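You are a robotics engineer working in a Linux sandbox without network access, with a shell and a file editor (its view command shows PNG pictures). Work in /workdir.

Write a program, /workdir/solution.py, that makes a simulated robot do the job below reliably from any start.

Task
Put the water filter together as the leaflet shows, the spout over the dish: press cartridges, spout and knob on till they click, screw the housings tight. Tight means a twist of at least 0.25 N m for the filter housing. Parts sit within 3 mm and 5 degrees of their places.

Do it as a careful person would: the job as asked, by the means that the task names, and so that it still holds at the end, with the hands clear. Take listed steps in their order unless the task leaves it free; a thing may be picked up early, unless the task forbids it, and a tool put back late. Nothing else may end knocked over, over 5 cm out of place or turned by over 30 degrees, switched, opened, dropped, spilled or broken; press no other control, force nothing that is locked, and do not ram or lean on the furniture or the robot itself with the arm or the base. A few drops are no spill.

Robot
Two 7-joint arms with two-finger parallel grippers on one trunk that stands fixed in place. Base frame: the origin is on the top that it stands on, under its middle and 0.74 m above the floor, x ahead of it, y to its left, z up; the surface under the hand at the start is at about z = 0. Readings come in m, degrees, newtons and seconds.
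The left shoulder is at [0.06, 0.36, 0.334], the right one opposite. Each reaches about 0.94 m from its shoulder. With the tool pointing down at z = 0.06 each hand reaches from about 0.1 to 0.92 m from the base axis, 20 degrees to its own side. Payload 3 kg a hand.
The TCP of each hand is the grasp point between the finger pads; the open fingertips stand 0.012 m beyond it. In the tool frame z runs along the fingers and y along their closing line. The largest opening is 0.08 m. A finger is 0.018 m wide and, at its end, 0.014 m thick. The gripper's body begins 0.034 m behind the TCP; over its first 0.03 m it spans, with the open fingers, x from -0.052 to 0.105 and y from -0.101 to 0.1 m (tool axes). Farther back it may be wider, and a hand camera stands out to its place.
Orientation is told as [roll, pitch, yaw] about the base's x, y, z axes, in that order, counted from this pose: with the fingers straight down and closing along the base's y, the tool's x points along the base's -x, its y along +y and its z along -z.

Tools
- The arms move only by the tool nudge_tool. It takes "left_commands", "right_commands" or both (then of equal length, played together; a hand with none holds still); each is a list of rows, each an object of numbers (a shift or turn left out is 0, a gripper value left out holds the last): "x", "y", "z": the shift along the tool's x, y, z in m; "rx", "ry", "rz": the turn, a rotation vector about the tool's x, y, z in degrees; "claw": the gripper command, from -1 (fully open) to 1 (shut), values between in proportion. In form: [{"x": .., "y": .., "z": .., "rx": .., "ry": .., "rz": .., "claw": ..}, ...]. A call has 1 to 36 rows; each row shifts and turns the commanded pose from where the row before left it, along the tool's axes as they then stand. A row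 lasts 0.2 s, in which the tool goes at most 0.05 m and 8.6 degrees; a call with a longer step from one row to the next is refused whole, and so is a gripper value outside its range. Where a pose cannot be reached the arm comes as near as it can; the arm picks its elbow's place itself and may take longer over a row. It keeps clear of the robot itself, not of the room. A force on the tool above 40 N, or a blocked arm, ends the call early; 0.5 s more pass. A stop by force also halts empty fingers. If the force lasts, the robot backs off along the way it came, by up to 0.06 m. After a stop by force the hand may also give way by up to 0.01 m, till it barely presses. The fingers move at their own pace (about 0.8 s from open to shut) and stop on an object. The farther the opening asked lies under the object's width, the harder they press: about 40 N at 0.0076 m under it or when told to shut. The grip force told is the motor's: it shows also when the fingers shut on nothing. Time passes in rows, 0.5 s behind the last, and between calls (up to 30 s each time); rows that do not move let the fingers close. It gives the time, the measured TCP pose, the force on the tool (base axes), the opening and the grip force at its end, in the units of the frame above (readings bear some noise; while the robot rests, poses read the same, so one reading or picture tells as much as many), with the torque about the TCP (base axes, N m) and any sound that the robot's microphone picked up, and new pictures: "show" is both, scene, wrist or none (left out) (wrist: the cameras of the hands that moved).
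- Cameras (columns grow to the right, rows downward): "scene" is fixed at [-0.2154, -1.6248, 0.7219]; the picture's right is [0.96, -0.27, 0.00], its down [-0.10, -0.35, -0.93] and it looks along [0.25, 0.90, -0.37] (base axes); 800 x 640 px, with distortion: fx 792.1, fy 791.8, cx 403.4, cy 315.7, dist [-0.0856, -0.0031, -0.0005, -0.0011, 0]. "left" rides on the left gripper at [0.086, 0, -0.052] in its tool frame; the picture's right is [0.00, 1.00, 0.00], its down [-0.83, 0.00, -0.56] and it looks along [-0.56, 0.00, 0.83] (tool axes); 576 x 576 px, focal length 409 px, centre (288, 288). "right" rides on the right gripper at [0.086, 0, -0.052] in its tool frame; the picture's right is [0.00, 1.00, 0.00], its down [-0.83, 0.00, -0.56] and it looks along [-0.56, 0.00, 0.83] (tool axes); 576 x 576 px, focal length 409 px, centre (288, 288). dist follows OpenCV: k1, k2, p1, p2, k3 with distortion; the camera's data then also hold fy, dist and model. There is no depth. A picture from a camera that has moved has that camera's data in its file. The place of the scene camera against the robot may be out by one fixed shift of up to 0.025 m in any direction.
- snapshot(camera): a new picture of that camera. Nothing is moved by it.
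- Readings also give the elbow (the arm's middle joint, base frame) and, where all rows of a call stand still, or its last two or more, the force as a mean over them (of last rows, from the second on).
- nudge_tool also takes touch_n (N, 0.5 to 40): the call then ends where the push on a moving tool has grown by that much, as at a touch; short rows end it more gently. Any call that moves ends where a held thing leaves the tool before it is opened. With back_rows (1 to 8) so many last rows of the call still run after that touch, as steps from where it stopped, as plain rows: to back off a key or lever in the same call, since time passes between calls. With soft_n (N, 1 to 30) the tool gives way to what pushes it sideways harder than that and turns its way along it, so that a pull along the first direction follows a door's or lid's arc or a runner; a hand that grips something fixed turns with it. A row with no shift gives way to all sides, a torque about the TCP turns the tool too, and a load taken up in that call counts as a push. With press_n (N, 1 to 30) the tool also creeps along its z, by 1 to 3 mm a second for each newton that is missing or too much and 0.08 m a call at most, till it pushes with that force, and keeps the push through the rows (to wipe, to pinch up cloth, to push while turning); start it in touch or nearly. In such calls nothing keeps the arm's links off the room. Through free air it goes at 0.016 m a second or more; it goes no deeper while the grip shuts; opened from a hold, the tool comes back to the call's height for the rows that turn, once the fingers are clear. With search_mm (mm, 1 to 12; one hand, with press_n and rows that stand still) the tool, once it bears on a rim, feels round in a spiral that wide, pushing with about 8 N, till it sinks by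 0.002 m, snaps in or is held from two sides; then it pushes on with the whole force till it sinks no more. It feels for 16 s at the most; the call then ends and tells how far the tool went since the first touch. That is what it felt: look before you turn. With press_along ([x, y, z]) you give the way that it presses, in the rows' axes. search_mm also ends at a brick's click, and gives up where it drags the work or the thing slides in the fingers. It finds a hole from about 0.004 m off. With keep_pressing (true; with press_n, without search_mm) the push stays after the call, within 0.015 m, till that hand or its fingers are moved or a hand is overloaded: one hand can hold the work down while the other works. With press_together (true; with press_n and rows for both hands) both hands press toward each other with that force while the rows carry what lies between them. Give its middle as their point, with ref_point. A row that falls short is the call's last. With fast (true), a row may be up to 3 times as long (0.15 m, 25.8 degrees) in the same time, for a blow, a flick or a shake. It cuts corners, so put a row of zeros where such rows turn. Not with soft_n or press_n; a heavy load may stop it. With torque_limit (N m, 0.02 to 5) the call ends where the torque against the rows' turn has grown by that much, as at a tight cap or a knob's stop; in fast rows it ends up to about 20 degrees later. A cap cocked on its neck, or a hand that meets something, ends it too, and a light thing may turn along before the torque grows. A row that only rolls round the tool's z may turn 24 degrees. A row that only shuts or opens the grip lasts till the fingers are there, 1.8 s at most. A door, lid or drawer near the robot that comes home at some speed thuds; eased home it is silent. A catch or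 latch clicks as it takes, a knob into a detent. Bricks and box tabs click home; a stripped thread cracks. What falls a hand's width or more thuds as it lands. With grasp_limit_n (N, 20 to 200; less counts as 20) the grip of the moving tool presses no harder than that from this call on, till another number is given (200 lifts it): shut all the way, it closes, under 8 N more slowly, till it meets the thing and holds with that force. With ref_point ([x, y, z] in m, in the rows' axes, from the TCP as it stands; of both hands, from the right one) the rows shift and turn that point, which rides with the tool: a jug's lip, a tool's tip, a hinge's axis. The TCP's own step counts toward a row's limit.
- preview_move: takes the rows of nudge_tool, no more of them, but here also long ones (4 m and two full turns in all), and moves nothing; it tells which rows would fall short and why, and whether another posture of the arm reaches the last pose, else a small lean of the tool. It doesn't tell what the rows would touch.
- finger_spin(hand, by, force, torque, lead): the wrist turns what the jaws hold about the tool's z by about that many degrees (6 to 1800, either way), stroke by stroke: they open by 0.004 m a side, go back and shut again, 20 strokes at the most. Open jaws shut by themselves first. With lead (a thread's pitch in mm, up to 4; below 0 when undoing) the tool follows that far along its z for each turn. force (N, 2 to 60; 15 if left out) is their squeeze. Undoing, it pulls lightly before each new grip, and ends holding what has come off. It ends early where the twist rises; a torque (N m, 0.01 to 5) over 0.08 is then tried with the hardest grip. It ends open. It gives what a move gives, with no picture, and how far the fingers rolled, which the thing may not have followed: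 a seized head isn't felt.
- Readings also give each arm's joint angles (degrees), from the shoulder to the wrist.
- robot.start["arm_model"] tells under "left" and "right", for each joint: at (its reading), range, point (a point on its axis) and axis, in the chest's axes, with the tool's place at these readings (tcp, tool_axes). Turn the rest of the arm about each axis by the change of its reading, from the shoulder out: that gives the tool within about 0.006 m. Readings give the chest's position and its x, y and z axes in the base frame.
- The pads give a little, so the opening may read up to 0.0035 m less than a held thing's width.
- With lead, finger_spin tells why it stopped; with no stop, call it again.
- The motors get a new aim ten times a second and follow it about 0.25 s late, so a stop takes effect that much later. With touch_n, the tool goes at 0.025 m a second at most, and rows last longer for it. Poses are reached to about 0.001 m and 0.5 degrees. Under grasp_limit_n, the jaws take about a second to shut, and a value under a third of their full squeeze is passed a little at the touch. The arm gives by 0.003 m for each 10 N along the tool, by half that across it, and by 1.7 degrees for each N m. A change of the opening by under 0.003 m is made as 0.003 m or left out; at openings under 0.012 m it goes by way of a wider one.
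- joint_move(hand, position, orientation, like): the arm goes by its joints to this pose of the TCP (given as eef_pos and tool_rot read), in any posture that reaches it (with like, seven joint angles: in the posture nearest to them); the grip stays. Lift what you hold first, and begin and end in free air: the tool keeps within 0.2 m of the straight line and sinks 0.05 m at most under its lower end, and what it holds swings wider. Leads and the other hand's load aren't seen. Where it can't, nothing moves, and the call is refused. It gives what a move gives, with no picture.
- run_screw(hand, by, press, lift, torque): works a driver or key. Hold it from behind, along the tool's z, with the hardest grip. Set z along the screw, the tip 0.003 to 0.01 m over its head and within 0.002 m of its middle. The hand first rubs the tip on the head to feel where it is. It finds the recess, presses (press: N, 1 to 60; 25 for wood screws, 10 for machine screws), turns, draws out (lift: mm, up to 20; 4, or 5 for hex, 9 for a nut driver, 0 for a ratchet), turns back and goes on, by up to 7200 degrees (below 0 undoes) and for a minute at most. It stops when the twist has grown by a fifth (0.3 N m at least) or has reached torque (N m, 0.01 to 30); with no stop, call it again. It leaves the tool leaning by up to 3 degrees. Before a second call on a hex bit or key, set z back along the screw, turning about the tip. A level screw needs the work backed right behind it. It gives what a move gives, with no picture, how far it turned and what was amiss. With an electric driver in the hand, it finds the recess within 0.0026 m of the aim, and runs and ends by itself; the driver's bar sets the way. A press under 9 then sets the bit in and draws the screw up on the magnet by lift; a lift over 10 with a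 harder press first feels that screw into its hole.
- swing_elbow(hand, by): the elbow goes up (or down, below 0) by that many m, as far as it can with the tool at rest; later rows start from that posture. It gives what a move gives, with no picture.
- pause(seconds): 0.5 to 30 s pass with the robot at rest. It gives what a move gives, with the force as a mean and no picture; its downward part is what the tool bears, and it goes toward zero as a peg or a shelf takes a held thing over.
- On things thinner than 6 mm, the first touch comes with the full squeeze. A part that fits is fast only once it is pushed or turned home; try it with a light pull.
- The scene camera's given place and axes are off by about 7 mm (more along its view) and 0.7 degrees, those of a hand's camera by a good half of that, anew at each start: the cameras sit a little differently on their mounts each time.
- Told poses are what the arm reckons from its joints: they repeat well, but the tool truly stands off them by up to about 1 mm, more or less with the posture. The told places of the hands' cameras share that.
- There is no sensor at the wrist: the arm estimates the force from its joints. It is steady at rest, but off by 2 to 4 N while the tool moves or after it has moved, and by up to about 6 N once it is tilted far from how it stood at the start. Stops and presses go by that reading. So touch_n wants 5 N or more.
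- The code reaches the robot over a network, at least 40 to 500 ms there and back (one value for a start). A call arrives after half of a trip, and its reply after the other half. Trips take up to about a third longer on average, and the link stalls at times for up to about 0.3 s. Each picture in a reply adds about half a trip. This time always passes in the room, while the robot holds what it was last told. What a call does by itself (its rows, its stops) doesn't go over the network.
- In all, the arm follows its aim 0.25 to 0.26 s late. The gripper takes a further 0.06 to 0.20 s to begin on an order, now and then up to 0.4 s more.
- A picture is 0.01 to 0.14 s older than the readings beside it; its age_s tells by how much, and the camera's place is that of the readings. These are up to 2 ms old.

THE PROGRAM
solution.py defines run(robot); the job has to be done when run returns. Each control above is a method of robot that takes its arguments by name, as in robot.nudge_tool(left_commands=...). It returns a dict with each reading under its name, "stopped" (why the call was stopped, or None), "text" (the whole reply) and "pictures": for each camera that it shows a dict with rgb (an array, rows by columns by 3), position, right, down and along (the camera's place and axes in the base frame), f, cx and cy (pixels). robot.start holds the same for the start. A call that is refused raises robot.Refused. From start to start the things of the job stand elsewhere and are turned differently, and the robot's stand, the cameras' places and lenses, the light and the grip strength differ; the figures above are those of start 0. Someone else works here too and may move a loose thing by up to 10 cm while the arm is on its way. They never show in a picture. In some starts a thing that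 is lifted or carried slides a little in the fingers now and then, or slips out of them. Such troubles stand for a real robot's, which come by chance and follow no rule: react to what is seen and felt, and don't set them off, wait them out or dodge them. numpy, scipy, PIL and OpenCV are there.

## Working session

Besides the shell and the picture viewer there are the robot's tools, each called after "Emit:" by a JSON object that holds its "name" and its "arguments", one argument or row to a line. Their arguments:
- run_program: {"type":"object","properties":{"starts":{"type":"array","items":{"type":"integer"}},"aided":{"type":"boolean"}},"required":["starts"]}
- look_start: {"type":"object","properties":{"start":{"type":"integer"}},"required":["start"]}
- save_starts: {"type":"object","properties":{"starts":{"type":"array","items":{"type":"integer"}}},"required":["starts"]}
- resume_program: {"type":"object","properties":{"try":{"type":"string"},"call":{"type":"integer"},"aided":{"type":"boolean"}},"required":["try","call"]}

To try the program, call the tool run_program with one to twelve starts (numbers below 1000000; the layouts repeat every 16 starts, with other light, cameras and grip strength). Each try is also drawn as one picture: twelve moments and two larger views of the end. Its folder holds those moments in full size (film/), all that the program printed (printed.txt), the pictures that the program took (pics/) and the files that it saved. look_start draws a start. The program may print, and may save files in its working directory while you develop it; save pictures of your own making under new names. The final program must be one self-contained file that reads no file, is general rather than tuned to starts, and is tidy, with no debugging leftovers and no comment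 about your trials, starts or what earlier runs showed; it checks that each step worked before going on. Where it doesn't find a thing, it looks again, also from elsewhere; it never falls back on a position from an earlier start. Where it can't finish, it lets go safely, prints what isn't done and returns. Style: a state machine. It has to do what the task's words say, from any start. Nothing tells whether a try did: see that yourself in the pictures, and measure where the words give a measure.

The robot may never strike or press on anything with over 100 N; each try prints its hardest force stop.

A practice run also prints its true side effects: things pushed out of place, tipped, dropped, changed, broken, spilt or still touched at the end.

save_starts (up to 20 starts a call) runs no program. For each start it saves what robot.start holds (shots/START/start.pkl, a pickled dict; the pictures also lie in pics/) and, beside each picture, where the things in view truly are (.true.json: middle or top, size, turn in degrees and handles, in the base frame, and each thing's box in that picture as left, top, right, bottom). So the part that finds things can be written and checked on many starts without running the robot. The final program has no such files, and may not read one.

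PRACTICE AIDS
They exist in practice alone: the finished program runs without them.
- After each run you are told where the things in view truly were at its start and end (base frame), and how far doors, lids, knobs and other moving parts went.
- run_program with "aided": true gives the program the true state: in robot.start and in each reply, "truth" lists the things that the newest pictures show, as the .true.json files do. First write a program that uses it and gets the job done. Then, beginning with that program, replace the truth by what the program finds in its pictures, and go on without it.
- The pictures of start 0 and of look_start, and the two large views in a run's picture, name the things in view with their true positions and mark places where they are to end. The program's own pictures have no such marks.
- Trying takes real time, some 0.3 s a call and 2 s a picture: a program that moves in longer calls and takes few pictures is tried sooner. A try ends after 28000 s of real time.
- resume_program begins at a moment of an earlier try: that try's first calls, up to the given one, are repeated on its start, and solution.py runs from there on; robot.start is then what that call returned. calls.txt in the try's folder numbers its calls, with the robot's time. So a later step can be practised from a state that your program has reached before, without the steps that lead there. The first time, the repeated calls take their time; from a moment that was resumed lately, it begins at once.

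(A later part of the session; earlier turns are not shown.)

Emit:
{"name": "run_program", "arguments": {
  "starts": [96,97,99,102,103,105,109,110],
  "aided": true
}}

```text
start 96: the program ran to its end; ended at 2201 s after 1030 calls; force stops 0; side effects: none; picture: runs/036_start96/film.png
truly, at the start (base frame, m): seal ring middle [0.192, -0.5, 0.004], turned -36.0 degrees; seal ring middle [0.212, -0.297, 0.004], turned -8.0 degrees; drip dish middle [0.302, -0.499, 0.01], turned -41.0 degrees; sediment cartridge middle [0.461, 0.128, 0.017], turned -101.0 degrees; filter housing middle [0.082, 0.22, 0.028], turned -9.0 degrees; carbon cartridge middle [0.325, 0.126, 0.017], turned 12.0 degrees; filter housing middle [0.142, 0.055, 0.028], turned -158.0 degrees; mineral cartridge middle [0.327, 0.322, 0.017], turned 171.0 degrees; filter housing middle [0.504, 0.273, 0.028], turned -45.0 degrees; spout middle [0.419, -0.09, 0.075], turned -102.0 degrees; tap knob middle [0.267, -0.135, 0.013], turned 117.0 degrees; leaflet middle [0.619, -0.11, 0.133], turned -90.0 degrees; spout rest middle [0.35, -0.4, 0.014], turned -90.0 degrees
truly, at the end (base frame, m): seal ring middle [0.368, -0.066, 0.034], turned 158.0 degrees; seal ring middle [0.368, 0.02, 0.034], turned -120.0 degrees; seal ring middle [0.368, -0.15, 0.034], turned 34.0 degrees; drip dish middle [0.34, -0.221, 0.032], turned -73.0 degrees; filter housing middle [0.368, -0.065, 0.087], turned -153.0 degrees; filter housing middle [0.368, 0.02, 0.087], turned -107.0 degrees; filter housing middle [0.368, -0.15, 0.087], turned 89.0 degrees; spout middle [0.384, -0.035, 0.037], turned -98.0 degrees; tap knob middle [0.267, -0.135, 0.013], turned 117.0 degrees
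setbacks 18 open 2

start 97: the program ran to its end; ended at 1042 s after 505 calls; force stops 0; side effects: none; picture: runs/036_start97/film.png
truly, at the start (base frame, m): seal ring middle [0.292, 0.124, 0.004], turned 83.0 degrees; seal ring middle [0.121, 0.112, 0.004], turned 1.0 degrees; seal ring middle [0.157, 0.012, 0.004], turned -34.0 degrees; drip dish middle [0.188, -0.243, 0.01], turned -17.0 degrees; sediment cartridge middle [0.362, 0.441, 0.017], turned -44.0 degrees; filter housing middle [0.54, 0.433, 0.028], turned 37.0 degrees; carbon cartridge middle [0.532, 0.186, 0.017], turned 49.0 degrees; filter housing middle [0.231, 0.337, 0.028], turned -122.0 degrees; mineral cartridge middle [0.513, 0.118, 0.017], turned -173.0 degrees; filter housing middle [0.407, 0.317, 0.028], turned 147.0 degrees; spout middle [0.441, -0.259, 0.016], turned 103.0 degrees; tap knob middle [0.274, 0.018, 0.013], turned 118.0 degrees; leaflet middle [0.669, 0.04, 0.133], turned -90.0 degrees; spout rest middle [0.342, -0.31, 0.014], turned -77.0 degrees
truly, at the end (base frame, m): seal ring middle [0.417, 0.085, 0.034], turned 83.0 degrees; seal ring middle [0.418, 0.17, 0.034], turned 0.0 degrees; seal ring middle [0.418, -0.001, 0.034], turned -35.0 degrees; drip dish middle [0.181, -0.247, 0.01], turned -20.0 degrees; sediment cartridge middle [0.419, 0.169, 0.073], turned 30.0 degrees; filter housing middle [0.54, 0.433, 0.028], turned 37.0 degrees; carbon cartridge middle [0.428, 0.089, 0.084], turned 18.0 degrees; filter housing middle [0.231, 0.337, 0.028], turned -122.0 degrees; mineral cartridge middle [0.418, 0.0, 0.073], turned -169.0 degrees; filter housing middle [0.407, 0.317, 0.028], turned 147.0 degrees; spout middle [0.441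, -0.259, 0.016], turned 103.0 degrees; tap knob middle [0.274, 0.018, 0.013], turned 118.0 degrees
setbacks 6 open 7

start 99: the program ran to its end; ended at 1122 s after 548 calls; force stops 0; side effects: none; picture: runs/036_start99/film.png
truly, at the start (base frame, m): seal ring middle [0.505, -0.182, 0.004], turned 110.0 degrees; seal ring middle [0.128, 0.105, 0.004], turned -111.0 degrees; seal ring middle [0.181, -0.097, 0.004], turned -127.0 degrees; drip dish middle [0.297, -0.396, 0.01], turned -145.0 degrees; sediment cartridge middle [0.161, -0.001, 0.017], turned -155.0 degrees; filter housing middle [0.34, 0.287, 0.028], turned 91.0 degrees; carbon cartridge middle [0.299, 0.125, 0.017], turned -32.0 degrees; filter housing middle [0.439, 0.203, 0.028], turned -131.0 degrees; mineral cartridge middle [0.31, -0.03, 0.017], turned -127.0 degrees; filter housing middle [0.217, 0.304, 0.028], turned 61.0 degrees; spout middle [0.301, -0.184, 0.009], turned 98.0 degrees; tap knob middle [0.103, -0.225, 0.013], turned -44.0 degrees; leaflet middle [0.674, -0.083, 0.133], turned -91.0 degrees; spout rest middle [0.4, -0.35, 0.014], turned -90.0 degrees
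truly, at the end (base frame, m): seal ring middle [0.417, -0.1, 0.034], turned 106.0 degrees; seal ring middle [0.418, 0.07, 0.034], turned -116.0 degrees; seal ring middle [0.419, -0.015, 0.034], turned -147.0 degrees; drip dish middle [0.297, -0.396, 0.01], turned -145.0 degrees; sediment cartridge middle [0.418, 0.07, 0.074], turned 34.0 degrees; filter housing middle [0.34, 0.287, 0.028], turned -89.0 degrees; carbon cartridge middle [0.142, 0.505, 0.017], turned 152.0 degrees; filter housing middle [0.453, 0.193, 0.028], turned -43.0 degrees; mineral cartridge middle [0.418, -0.1, 0.073], turned 34.0 degrees; filter housing middle [0.217, 0.304, 0.028], turned 61.0 degrees; spout middle [0.301, -0.184, 0.009], turned 98.0 degrees; tap knob middle [0.103, -0.225, 0.013], turned -44.0 degrees
setbacks 9 open 7

start 102: the program ran to its end; ended at 1903 s after 838 calls; force stops 0; side effects: none; picture: runs/036_start102/film.png
truly, at the start (base frame, m): seal ring middle [0.323, -0.049, 0.004], turned 76.0 degrees; seal ring middle [0.514, 0.056, 0.004], turned -74.0 degrees; seal ring middle [0.313, -0.148, 0.004], turned -108.0 degrees; drip dish middle [0.208, -0.142, 0.01], turned 104.0 degrees; sediment cartridge middle [0.282, 0.064, 0.017], turned 86.0 degrees; carbon cartridge middle [0.307, 0.316, 0.017], turned -10.0 degrees; mineral cartridge middle [0.365, 0.202, 0.017], turned 17.0 degrees; filter housing middle [0.514, 0.202, 0.028], turned -5.0 degrees; spout middle [0.52, -0.15, 0.009], turned 99.0 degrees; tap knob middle [0.333, -0.26, 0.013], turned 35.0 degrees; leaflet middle [0.669, -0.06, 0.133], turned -90.0 degrees; spout rest middle [0.4, -0.35, 0.014], turned -90.0 degrees
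truly, at the end (base frame, m): seal ring middle [0.417, -0.015, 0.034], turned 58.0 degrees; seal ring middle [0.418, 0.07, 0.034], turned -74.0 degrees; seal ring middle [0.419, -0.1, 0.034], turned -113.0 degrees; drip dish middle [0.39, -0.172, 0.032], turned 27.0 degrees; filter housing middle [0.418, -0.1, 0.087], turned 143.0 degrees; filter housing middle [0.418, -0.015, 0.087], turned 173.0 degrees; filter housing middle [0.418, 0.07, 0.087], turned 165.0 degrees; spout middle [0.539, -0.152, 0.01], turned 114.0 degrees; tap knob middle [0.333, -0.26, 0.013], turned 35.0 degrees; tea basket middle [0.3, 0.85, 0.031], turned -90.0 degrees
setbacks 16 open 2

start 103: the program ran to its end; ended at 794 s after 329 calls; force stops 0; side effects: none; picture: runs/036_start103/film.png
truly, at the start (base frame, m): seal ring middle [0.508, -0.093, 0.004], turned 140.0 degrees; seal ring middle [0.257, -0.168, 0.004], turned -98.0 degrees; seal ring middle [0.189, -0.264, 0.004], turned 82.0 degrees; drip dish middle [0.27, -0.415, 0.01], turned -18.0 degrees; sediment cartridge middle [0.34, 0.233, 0.017], turned -30.0 degrees; filter housing middle [0.309, 0.042, 0.028], turned -111.0 degrees; carbon cartridge middle [0.408, 0.355, 0.017], turned -97.0 degrees; filter housing middle [0.279, 0.385, 0.028], turned -48.0 degrees; mineral cartridge middle [0.194, 0.213, 0.017], turned -155.0 degrees; filter housing middle [0.466, 0.187, 0.028], turned 145.0 degrees; spout middle [0.464, -0.286, 0.014], turned 108.0 degrees; tap knob middle [0.33, -0.118, 0.013], turned -88.0 degrees; leaflet middle [0.677, 0.007, 0.133], turned -90.0 degrees; spout rest middle [0.4, -0.35, 0.014], turned -90.0 degrees
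truly, at the end (base frame, m): seal ring middle [0.418, -0.101, 0.034], turned -177.0 degrees; seal ring middle [0.417, -0.015, 0.034], turned -100.0 degrees; drip dish middle [0.27, -0.415, 0.01], turned -18.0 degrees; sediment cartridge middle [0.34, 0.233, 0.017], turned -30.0 degrees; filter housing middle [0.27, 0.056, 0.028], turned 159.0 degrees; carbon cartridge middle [0.408, 0.355, 0.017], turned -97.0 degrees; filter housing middle [0.279, 0.385, 0.028], turned -48.0 degrees; mineral cartridge middle [0.194, 0.213, 0.017], turned -155.0 degrees; filter housing middle [0.466, 0.187, 0.028], turned 145.0 degrees; spout middle [0.464, -0.286, 0.014], turned 108.0 degrees; tap knob middle [0.33, -0.118, 0.013], turned -88.0 degrees
setbacks 7 open 10

start 105: the program ran to its end; ended at 3963 s after 1719 calls; force stops 1, the hardest at 40 N; side effects: wf spout was dropped, not set down; wf carbon was dropped, not set down; wf mineral was dropped, not set down; picture: runs/036_start105/film.png
truly, at the start (base frame, m): seal ring middle [0.5, 0.154, 0.004], turned 32.0 degrees; seal ring middle [0.249, 0.15, 0.004], turned 155.0 degrees; seal ring middle [0.498, -0.078, 0.004], turned 168.0 degrees; drip dish middle [0.302, -0.37, 0.01], turned -4.0 degrees; sediment cartridge middle [0.282, 0.008, 0.017], turned -120.0 degrees; filter housing middle [0.361, 0.161, 0.028], turned -171.0 degrees; carbon cartridge middle [0.326, 0.351, 0.017], turned -114.0 degrees; filter housing middle [0.498, 0.305, 0.028], turned 169.0 degrees; mineral cartridge middle [0.167, 0.103, 0.017], turned 147.0 degrees; filter housing middle [0.189, 0.255, 0.028], turned -108.0 degrees; spout middle [0.512, -0.007, 0.014], turned 77.0 degrees; tap knob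 middle [0.44, -0.448, 0.013], turned 105.0 degrees; leaflet middle [0.669, -0.06, 0.133], turned -90.0 degrees; spout rest middle [0.4, -0.35, 0.014], turned -90.0 degrees
truly, at the end (base frame, m): seal ring middle [0.418, 0.07, 0.034], turned 34.0 degrees; seal ring middle [0.417, -0.015, 0.034], turned 157.0 degrees; seal ring middle [0.418, -0.099, 0.034], turned 164.0 degrees; drip dish middle [0.328, -0.275, 0.01], turned 104.0 degrees; filter housing middle [0.418, -0.015, 0.087], turned 42.0 degrees; filter housing middle [0.418, 0.07, 0.087], turned -101.0 degrees; filter housing middle [0.418, -0.1, 0.087], turned 101.0 degrees; tap knob middle [0.44, -0.448, 0.013], turned 105.0 degrees
setbacks 46 open 3

start 109: the program ran to its end; ended at 2239 s after 910 calls; force stops 0; side effects: wf carbon was dropped, not set down; wf mineral was dropped, not set down; picture: runs/036_start109/film.png
truly, at the start (base frame, m): seal ring middle [0.507, 0.211, 0.004], turned -77.0 degrees; seal ring middle [0.153, 0.144, 0.004], turned -96.0 degrees; seal ring middle [0.297, 0.099, 0.004], turned 76.0 degrees; sediment cartridge middle [0.555, 0.42, 0.017], turned 142.0 degrees; filter housing middle [0.432, 0.523, 0.028], turned 95.0 degrees; carbon cartridge middle [0.386, 0.407, 0.017], turned -136.0 degrees; filter housing middle [0.268, 0.349, 0.028], turned 136.0 degrees; mineral cartridge middle [0.199, 0.471, 0.017], turned -137.0 degrees; filter housing middle [0.289, 0.215, 0.028], turned 82.0 degrees; spout middle [0.479, -0.229, 0.015], turned -124.0 degrees; tap knob middle [0.546, -0.135, 0.013], turned -99.0 degrees; leaflet middle [0.669, 0.14, 0.133], turned -90.0 degrees; spout rest middle [0.47, -0.179, 0.014],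 turned -90.0 degrees
truly, at the end (base frame, m): seal ring middle [0.418, 0.185, 0.034], turned -76.0 degrees; seal ring middle [0.418, 0.27, 0.034], turned -96.0 degrees; seal ring middle [0.417, 0.1, 0.034], turned 95.0 degrees; drip dish middle [0.389, 0.029, 0.032], turned -92.0 degrees; filter housing middle [0.418, 0.185, 0.087], turned -176.0 degrees; filter housing middle [0.418, 0.1, 0.087], turned 129.0 degrees; filter housing middle [0.418, 0.27, 0.087], turned -70.0 degrees; spout middle [0.344, -0.015, 0.105], turned -71.0 degrees; tap knob middle [0.546, -0.135, 0.013], turned -99.0 degrees
setbacks 16 open 2

start 110: the program ran to its end; ended at 981 s after 469 calls; force stops 1, the hardest at 40 N; side effects: none; picture: runs/036_start110/film.png
truly, at the start (base frame, m): seal ring middle [0.187, 0.276, 0.004], turned 7.0 degrees; seal ring middle [0.21, -0.337, 0.004], turned -98.0 degrees; seal ring middle [0.315, 0.009, 0.004], turned -175.0 degrees; drip dish middle [0.422, -0.495, 0.01], turned -106.0 degrees; sediment cartridge middle [0.382, 0.326, 0.017], turned 67.0 degrees; filter housing middle [0.185, -0.068, 0.028], turned 7.0 degrees; carbon cartridge middle [0.173, 0.039, 0.017], turned -134.0 degrees; filter housing middle [0.302, 0.197, 0.028], turned -27.0 degrees; mineral cartridge middle [0.324, 0.101, 0.017], turned 64.0 degrees; filter housing middle [0.52, 0.139, 0.028], turned 160.0 degrees; spout middle [0.179, -0.191, 0.009], turned 69.0 degrees; tap knob middle [0.274, -0.072, 0.013], turned 140.0 degrees; leaflet middle [0.586, -0.154, 0.133], turned -97.0 degrees; spout rest middle [0.4, -0.35, 0.014], turned -90.0 degrees
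truly, at the end (base frame, m): seal ring middle [0.417, 0.07, 0.034], turned -1.0 degrees; seal ring middle [0.418, -0.1, 0.034], turned -102.0 degrees; seal ring middle [0.418, -0.015, 0.034], turned -174.0 degrees; drip dish middle [0.422, -0.495, 0.01], turned -106.0 degrees; sediment cartridge middle [0.417, 0.071, 0.073], turned -90.0 degrees; filter housing middle [0.399, 0.431, 0.028], turned 0.0 degrees; carbon cartridge middle [0.421, -0.016, 0.085], turned -55.0 degrees; filter housing middle [0.551, 0.318, 0.028], turned 75.0 degrees; mineral cartridge middle [0.418, -0.1, 0.073], turned 77.0 degrees; filter housing middle [0.52, 0.139, 0.028], turned 160.0 degrees; spout middle [0.179, -0.191, 0.009], turned 69.0 degrees; tap knob middle [0.274, -0.072, 0.013], turned 140.0 degrees
setbacks 5 open 7
```

```bash
cd /workdir && ls && wc -l src/*.py && ls tries | tail -30
```

```text
__pycache__
dev
log.txt
pics
runs
shots
solution.py
src
start0
v
    12 src/00_head.py
    96 src/10_geometry.py
    89 src/20_kinematics.py
    96 src/30_solids.py
   208 src/40_vision.py
   211 src/45_shapes.py
   123 src/50_finding.py
   346 src/55_world.py
   151 src/60_arm.py
   148 src/62_routes.py
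    88 src/64_grips.py
   466 src/66_planning.py
   423 src/70_job.py
  2457 total
```

```bash
cd /workdir && cat src/00_head.py src/55_world.py
```

```text
"""Puts a three-stage water filter together with two arms."""
import itertools
import math
from dataclasses import dataclass, replace
from enum import Enum, auto
from functools import cached_property, partial

import cv2
import numpy as np
from scipy.ndimage import map_coordinates
from scipy.spatial import ConvexHull
from scipy.spatial.transform import Rotation
# ---------------------------------------------------------------------------
# What is known of the table.
# ---------------------------------------------------------------------------
# How far a fit may shift (m) and turn (rad) a thing.
NEARLY_FIXED = (0.001, 0.001, 0.001, 0.001, 0.001, 0.003)
ON_ITS_SUPPORT = (0.01, 0.01, 1e-5, 1e-4, 1e-4, 0.3)
ANY_WAY = (0.01, 0.01, 0.008, 0.2, 0.2, 0.3)
IN_HAND = (0.004, 0.002, 0.004, 0.02, 0.1, 0.02)
ON_A_SEAT = (0.003, 0.003, 0.006, 0.03, 0.03, 0.1)


@dataclass(eq=False)
class Seat:
    """A part's place on the base.

    The part is lowered from hover above the height where it is let go, and has
    passed every rim that it could stick on once it is less than entered above it.
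    """
    step: int
    shape: Shape
    place: tuple
    hover: float
    entered: float
    let_go: float = 0.0


def seats(cartridges):
    """The seats in the leaflet's order, given the cartridge for each neck."""
    return ([Seat(1, RING, (*neck, DECK), 0.03, 0.002, 0.0195) for neck in NECKS]
            + [Seat(2, shape, (*neck, DECK), 0.04, 0.0145) for shape, neck in zip(cartridges, NECKS)]
            + [Seat(3, HOUSING, (*neck, 0.038), 0.095, 0.0115) for neck in NECKS]
            + [Seat(4, DISH, (*RECESS, 0.022), 0.045, 0.004), Seat(5, SPOUT, (*SPOUT_POST, DECK), 0.04, 0.012),
               Seat(6, KNOB, (*KNOB_POST, DECK), 0.035, 0.008)])


def upright(pose):
    return pose[2, 2] > 0.8


def respun(pose):
    """A round part's pose, turned about its axis so that its -x points up as far as it can."""
    return pose if abs(pose[2, 2]) > 0.95 else pose @ spin(2, math.atan2(-pose[2, 1], -pose[2, 0]))


def laid_flat(shape, pose):
    """The nearest pose in which a part rests on the bare table."""
    lies = [lie for lie, _ in shape.lies]
    if shape is not SPOUT:
        pose, lies = respun(pose), lies + [shape.flipped]
    lie = max(lies, key=lambda lie: lie[2, :3] @ pose[2, :3])
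    change = pose @ invert(lie)
    flat = spin(2, math.atan2(change[1, 0] - change[0, 1], change[0, 0] + change[1, 1])) @ lie
    return moved(flat, (carry(pose, shape.middle[None]) - carry(flat, shape.middle[None]))[0] * [1, 1, 0])


def other_hooks(pose):
    """The poses that a spout with its stem in the same place may have as well."""
    return list(pose @ turn(2, np.arange(15, 360, 15) if upright(pose) else np.array([180])))


class Thing:
    """Its pose is None while it isn't known where it is; seat is set once it is fitted."""

    def __init__(self, shape):
        self.shape, self.seat, self.set_aside = shape, None, 0
        self.put(None)

    def put(self, pose):
        self.pose = pose
        self.solids = [] if pose is None else [solid.placed(pose) for solid in self.shape.solids]

    @property
    def middle(self):
        return carry(self.pose, self.shape.middle[None])[0]


def colours_at(view, points):
    return np.stack([sample(view.balanced[..., i], view.project(points)) for i in range(3)], -1)


def surface(view, shape, pose, solids, heights):
    """The colours on the flank of a round part at these heights, or None where they aren't in view."""
    eye = carry(invert(pose), origin(view.pose)[None])[0]
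    z, angle = grid(heights, math.atan2(eye[1], eye[0]) + np.radians(np.arange(-45, 46, 1.5)))
    points = carry(pose, np.stack([shape.radius * np.cos(angle), shape.radius * np.sin(angle), z], -1))
    if np.hypot(*eye[:2]) < 0.55 * length(eye - shape.middle) or not view.shows(points, solids).all():
        return None
    return np.log(colours_at(view, points) + 10).reshape(len(heights), -1, 3).mean(0)


def band_evidence(view, shape, pose, solids):
    """Above zero where the wide band, which marks the open end, is at the foot."""
    zone = np.arange(0.011, 0.015 if shape is HOUSING else 0.0175, 0.001)
    strips = [surface(view, shape, pose, solids, heights)
              for heights in (zone, zone + 0.012, shape.height - zone, shape.height - zone - 0.012)]
    if any(strip is None for strip in strips):
        return 0.0
    if shape is HOUSING:
        foot, head = ((a - b).mean(0) @ shape.mix for a, b in (strips[:2], strips[2:]))
        return float(np.clip((foot - head) / 0.1, -1, 1))
    ribs = [strip.mean(1) - cv2.GaussianBlur(strip.mean(1), (1, 0), 0, sigmaY=4).ravel() for strip in strips]
    foot, head = (((a - b) ** 2).mean() for a, b in (ribs[:2], ribs[2:]))
    return float((foot - head) / (foot + head + 2e-5))


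def face_evidence(view, shape, pose, solids):
    """Above zero where the end in view is as it should be: slots in a dish's head, a hole in the others' foot."""
    eye = carry(invert(pose), origin(view.pose)[None])[0]
    head = eye[2] > 0
    x, y, z = grid(np.linspace(-0.8, 0.8, 17), np.linspace(-0.8, 0.8, 17), [shape.height * head])
    x, y, z = (column[np.hypot(x, y) < 0.81] for column in (x, y, z))
    points, out = carry(pose, np.stack([x * shape.radius, y * shape.radius, z], -1)), np.hypot(x, y)
    if unit(eye - z[0] * UP)[2] * (1 if head else -1) < 0.5 or not view.shows(points, solids).all():
        return 0.0
    colours = np.log(colours_at(view, points) + 10)
    if shape is HOUSING:
        smooth = np.stack([x ** 0, x, y, x * x, x * y, y * y], -1)
        uneven = np.abs(colours - smooth @ np.linalg.lstsq(smooth, colours, rcond=None)[0])
        marked = (np.median(uneven.mean(1)) - 0.025) / 0.015
    elif shape is DISH:
        marked = colours[out < 0.66].mean(1).std() / 0.06 - 1
    else:
        marked = (colours[(out > 0.5) & (out < 0.7)].mean() - colours[out < 0.21].mean()) / 0.1 - 1
    return float(np.clip(marked, -1, 1)) * (1 if head == (shape is DISH) else -1)


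def match_grille(view, pose, pixel=0.0005):
    """How well the slots of a dish near this pose show in the picture, and their shift and turn in its frame."""
    if unit(carry(invert(pose), origin(view.pose)[None])[0] - DISH.height * UP)[2] < 0.35:
        return 0.0, None, None
    steps = pixel * np.arange(-76, 77)
    y, x, z = grid(steps, steps, [DISH.height])
    pixels = view.project(carry(pose, np.stack([x, y, z], -1)))
    face = np.log(sample(view.channel(GREY), pixels) + 10).reshape(len(steps), -1)
    face = cv2.GaussianBlur(face, (0, 0), 5) - face
    found = []
    for heading in range(0, 180, 4):
        pattern = np.zeros((83, 83), np.float32)
        cv2.fillPoly(pattern, [np.round(16 * (carry(turn(2, heading), slot)[:, :2] / pixel + 41)).astype(np.int32)
                               for slot in GRILLE.slots], 1, shift=4)
        pattern = cv2.GaussianBlur(pattern, (0, 0), 1) - cv2.GaussianBlur(pattern, (0, 0), 5)
        _, score, _, (column, row) = cv2.minMaxLoc(cv2.matchTemplate(face, pattern, cv2.TM_CCOEFF_NORMED))
        found.append((score, shift(steps[column + 41], steps[row + 41]), turn(2, heading)))
    return max(found, key=lambda entry: entry[0])


def locate(shape, pose, views, solids, freedom, frame=None, search=0.006):
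    """Like fit, but a dish is also fitted by its slots where they show."""
    found = [fit(shape, pose, views, solids, freedom, frame, search)]
    for view in views[:3] if shape is DISH else ():
        score, offset, heading = match_grille(view, pose)
        if score > 0.5:
            slotted, support = fit(GRILLE, pose @ offset @ heading, views, solids, freedom, frame, 0.0015)
            found.append((slotted @ invert(heading), support))
            break
    return max(found, key=lambda entry: entry[1] - 0.15 * (entry is found[0]))


class World:
    def __init__(self):
        self.base, self.leaflet, self.rest = Thing(BASE), Thing(LEAFLET), Thing(REST)
        self.parts = [Thing(shape) for shape in [RING] * 3 + [HOUSING] * 3 + [KNOB] + CARTRIDGES + [DISH, SPOUT]]
        self.things = [self.base, self.leaflet, self.rest] + self.parts
        self.seats = seats(CARTRIDGES)

    def solids(self, *without):
        return TRUNK + [solid for thing in self.things if thing not in without for solid in thing.solids]

    def bounds(self):
        """The table, the wall behind it, and the work places to either side, whose things aren't looked at."""
        if self.base.pose is None:
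            return [TABLE]
        x, y, _ = self.base.middle
        return [TABLE, box((x + 0.37, 2), (-2, 2), (0, 2)),
                box((-0.1, 1), (y + 0.68, 2), (0, 0.3)), box((-0.1, 1), (-2, y - 0.68), (0, 0.3))]

    def loose(self):
        return [part for part in self.parts if part.seat is None and part.pose is not None]

    def open_seats(self):
        return [seat for seat in self.seats if all(part.seat is not seat for part in self.parts)]

    def seats_for(self, part):
        """The open seats that take the part, the nearest first."""
        return sorted((seat for seat in self.open_seats() if seat.shape is part.shape),
                      key=lambda seat: length(origin(self.seat_pose(seat)) - part.middle))

    def seat_pose(self, seat):
        return self.base.pose @ shift(*seat.place)

    def stuck_on(self, part):
        """The open seat that the part rests on without being fitted, or None. A ring must be round its neck."""
        if part.shape is RING and carry(part.pose, circle(0, 0, 0, RING.radius))[:, 2].max() > NECK_TOP - 0.0015:
            return None
        seat = self.seats_for(part)[0]
        off_centre = length((origin(self.seat_pose(seat)) - origin(part.pose))[:2])
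        return seat if upright(part.pose) and off_centre < 0.006 else None

    def due(self):
        """The loose parts of the first step that isn't finished."""
        step = self.open_seats()[0].step
        return [part for part in self.loose() if self.seats_for(part)[0].step == step]

    def ghosts(self, part):
        """The solids of all parts that may be fitted before this one, at their seats."""
        last = self.seats_for(part)[0].step if part else self.seats[-1].step
        return [solid.placed(self.seat_pose(seat)) for seat in self.open_seats()
                if seat.step <= last and not (part and self.seats_for(part) == [seat]) for solid in seat.shape.solids]

    def fit(self, thing, pose, views, freedom=ON_ITS_SUPPORT, search=0.006):
        """Fits the thing to the nearest views that show it. Returns the pose and the share borne out."""
        others = self.solids(thing)
        corners = carry(pose, np.vstack([solid.corners for solid in thing.shape.solids]))
        worth = [view.shows(corners, []).mean() / length(origin(view.pose) - corners.mean(0)) for view in views]
        best = [views[i] for i in np.argsort(worth)[::-1][:6] if worth[i] > 0]
        return locate(thing.shape, pose, best, others, freedom, search=search)

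    def overlap(self, part, pose):
        """How deep the part would stand in other things."""
        return -clearance(self.solids(part) + [TABLE], carry_balls(pose, part.shape.balls)).min()

    def rested(self, part, pose):
        """The pose, leaning from this one, in which the part lies lowest on what is under it."""
        middle = carry(pose, part.shape.middle[None])[0]
        roll, pitch, height = grid(np.arange(-42, 43, 6), np.arange(-42, 43, 6), np.arange(0.004, 0.07, 0.002))
        poses = moved(turn(0, roll) @ turn(1, pitch) @ moved(pose, -middle), middle * [1, 1, 0] + height[:, None] * UP)
        depths = -clearance(self.solids(part) + [TABLE], carry_balls(poses, part.shape.balls), 0.0).min(-1)
        return poses[np.argmin(height + 5 * depths + 5e-5 * np.hypot(roll, pitch))]

    def refit(self, thing, pose, views):
        """Fits the thing on its support or on the bare table; where it fits poorly, also from places round about."""
        found = [self.fit(thing, pose, views)]
        if thing in self.parts:
            flat = laid_flat(thing.shape, pose)
            if np.abs(flat - pose)[2, 2:].sum() > 0.001 and self.overlap(thing, flat) < 0.004:
                found.append(self.fit(thing, flat, views))
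        starts = list(moved(pose, circle(0, 0, 0, 0.006, 6))) if found[0][1] < 0.6 else []
        if found[0][1] < 0.85 and abs(pose[2, 2]) < 0.3 and thing.shape in CARTRIDGES + [HOUSING]:
            starts += [pose @ shift(z=along) for along in (-0.018, -0.009, 0.009, 0.018)]
            if thing.shape is HOUSING:
                starts += [pose @ shift(z=along) @ HOUSING.flipped for along in (-0.008, 0, 0.008)]
        if thing.shape is SPOUT:
            starts += other_hooks(found[0][0])
        found += [self.fit(thing, start, views, search=0.004) for start in starts]
        return max(found, key=lambda entry: entry[1] + 0.05 * (entry is found[0]))

    def settle(self, thing, pose, views):
        """Fits the thing flat on its support; where it can't lie so, or hardly looks so, also raised and leaning."""
        flat, support = self.refit(thing, pose, views)
        room = thing not in self.parts or self.overlap(thing, flat) < 0.004
        if room and (support > (0.8 if thing.shape is RING else 0.5) or thing not in self.parts):
            return flat, support
        starts = [moved(flat, rise * UP) for rise in (0, 0.006)]
        if thing.shape is RING:
            starts += [moved(turn(2, heading) @ RING.leaning(25), origin(pose)) for heading in range(0, 360, 45)]
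            starts.append(moved(pose, (NECK_TOP - DECK) * UP))
        found = [self.fit(thing, start, views, ANY_WAY) for start in starts]
        for start in [pose, flat, *moved(pose, circle(0, 0, 0, 0.008, 6))]:
            found.append(self.fit(thing, self.rested(thing, start), views, ANY_WAY))
        free, _ = max(found, key=lambda entry: entry[1])
        found += [self.fit(thing, start, views, ANY_WAY) for start in (free, self.rested(thing, free))]
        free, better = max(found, key=lambda entry: entry[1] - 20 * max(self.overlap(thing, entry[0]) - 0.004, 0))
        sunk = max(0, -clearance([TABLE], carry_balls(free, thing.shape.balls)).min())
        return (moved(free, sunk * UP), better) if not room or better > support + 0.15 else (flat, support)

    def sits(self, part, views):
        """Whether the pictures show a fitted part on its seat."""
        starts = [part.pose] + (other_hooks(part.pose) if part.shape is SPOUT else [])
        found = [self.fit(part, start, views, ON_A_SEAT) for start in starts]
        pose, support = max(found, key=lambda entry: entry[1] + 0.05 * (entry is found[0]))
        return support > 0.3 and not differ(pose, part.pose, 0.003, 4.5)

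    def orient(self, part, views):
        """Turns the model of a round part end for end where the pictures show it so. Returns the evidence."""
        if part.shape in (RING, SPOUT):
            return 1.0
        tests = [band_evidence] * (part.shape.height > 0.05) + [face_evidence]
        others = self.solids(part)
        votes = [(test(view, part.shape, part.pose, others), length(origin(view.pose) - part.middle))
                 for view in views for test in tests]
        evidence = sum(vote * (0.4 / distance) ** 2 for vote, distance in votes)
        if evidence < -0.2:
            part.put(self.fit(part, part.pose @ part.shape.flipped, views)[0])
        return evidence

    def find_base(self, views):
        """Finds the base, and with it how the cameras sit."""
        guesses = Search(views, TRUNK, (0.15, -0.45), (0.7, 0.45), 0.005).guesses(BASE, shift(), BASE.lies[0][1], 1)
        pose, support = calibrate(views, guesses[0][1], TRUNK)
        self.base.put(pose if support > 0.3 else None)

    def read_labels(self, views):
        """Gives each neck the cartridge that has its label's colour."""
        colours = []
        for x, y in LABELS:
            spots = grid(x + np.array([-0.004, 0.004]), y + np.linspace(-0.018, 0.018, 5), [DECK])
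            points = carry(self.base.pose, np.stack(spots, -1))
            colours.append(np.median(np.vstack(
                [colours_at(view, points[view.shows(points, self.solids(self.base))]) for view in views]), 0))
        order = max(itertools.permutations(CARTRIDGES), key=lambda shapes: sum(
            colour @ shape.mix for colour, shape in zip(colours, shapes)))
        self.seats = seats(order)

    def search(self, views):
        """Looks for the things whose place isn't known: on their seats, on the table and on the base."""
        for thing in self.things[1:]:
            if thing.pose is None and thing in self.parts and thing.shape is not RING:
                self.look_on_seats(thing, views)
            for height in (0, DECK) if thing in self.parts else (0,):
                if thing.pose is None:
                    self.look_for(thing, views, height)
                    if thing.pose is not None and thing in self.parts:
                        self.orient(thing, views)

    def look_on_seats(self, part, views):
        """Finds a part that has fallen onto a seat. A dish that lies flat in its recess is fitted by that."""
        free = [seat for seat in self.open_seats() if seat.shape is part.shape]
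        starts = [self.seat_pose(seat) @ shift(z=0.6 * seat.entered) @ turn(2, heading)
                  for seat in free for heading in (range(0, 360, 15) if part.shape is SPOUT else [0])]
        found = [self.fit(part, start, views, ON_A_SEAT) for start in starts
                 if any(view.shows(carry(start, part.shape.balls[:, :3]), []).all() for view in views)]
        pose, support = max(found, key=lambda entry: entry[1], default=(None, 0))
        if support > (0.7 if part.shape is DISH else 0.55):
            part.put(pose)
            if part.shape is DISH and self.orient(part, views) > 0:
                part.seat = None if differ(pose, self.seat_pose(free[0]), 0.003, 4) else free[0]

    def look_for(self, thing, views, height):
        low, high = ((-0.08, -0.2), (0.08, 0.2)) if height else ((-0.45, -0.5), (0.36, 0.62))
        hiding = self.solids(self.base) if height else self.solids()
        if thing.shape is SPOUT:
            hiding = [solid for solid in hiding if solid.high[2] > 0.012]
        search = Search(views, hiding, origin(self.base.pose)[:2] + low, origin(self.base.pose)[:2] + high)
        guesses = [guess for lie, headings in thing.shape.lies
                   for guess in search.guesses(thing.shape, shift(z=height) @ lie, headings, 3)
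                   if thing not in self.parts or self.overlap(thing, guess[1]) < 0.014]
        guesses.sort(key=lambda guess: -guess[0])
        found = []
        for score, pose in guesses[:4]:
            if score > max(0.3, guesses[0][0] - 0.2):
                pose, support = self.settle(thing, pose, views)
                found.append((score + support / 2, support, pose))
        if found:
            _, support, pose = max(found, key=lambda entry: entry[0])
            if support > 0.35:
                thing.put(pose)
```

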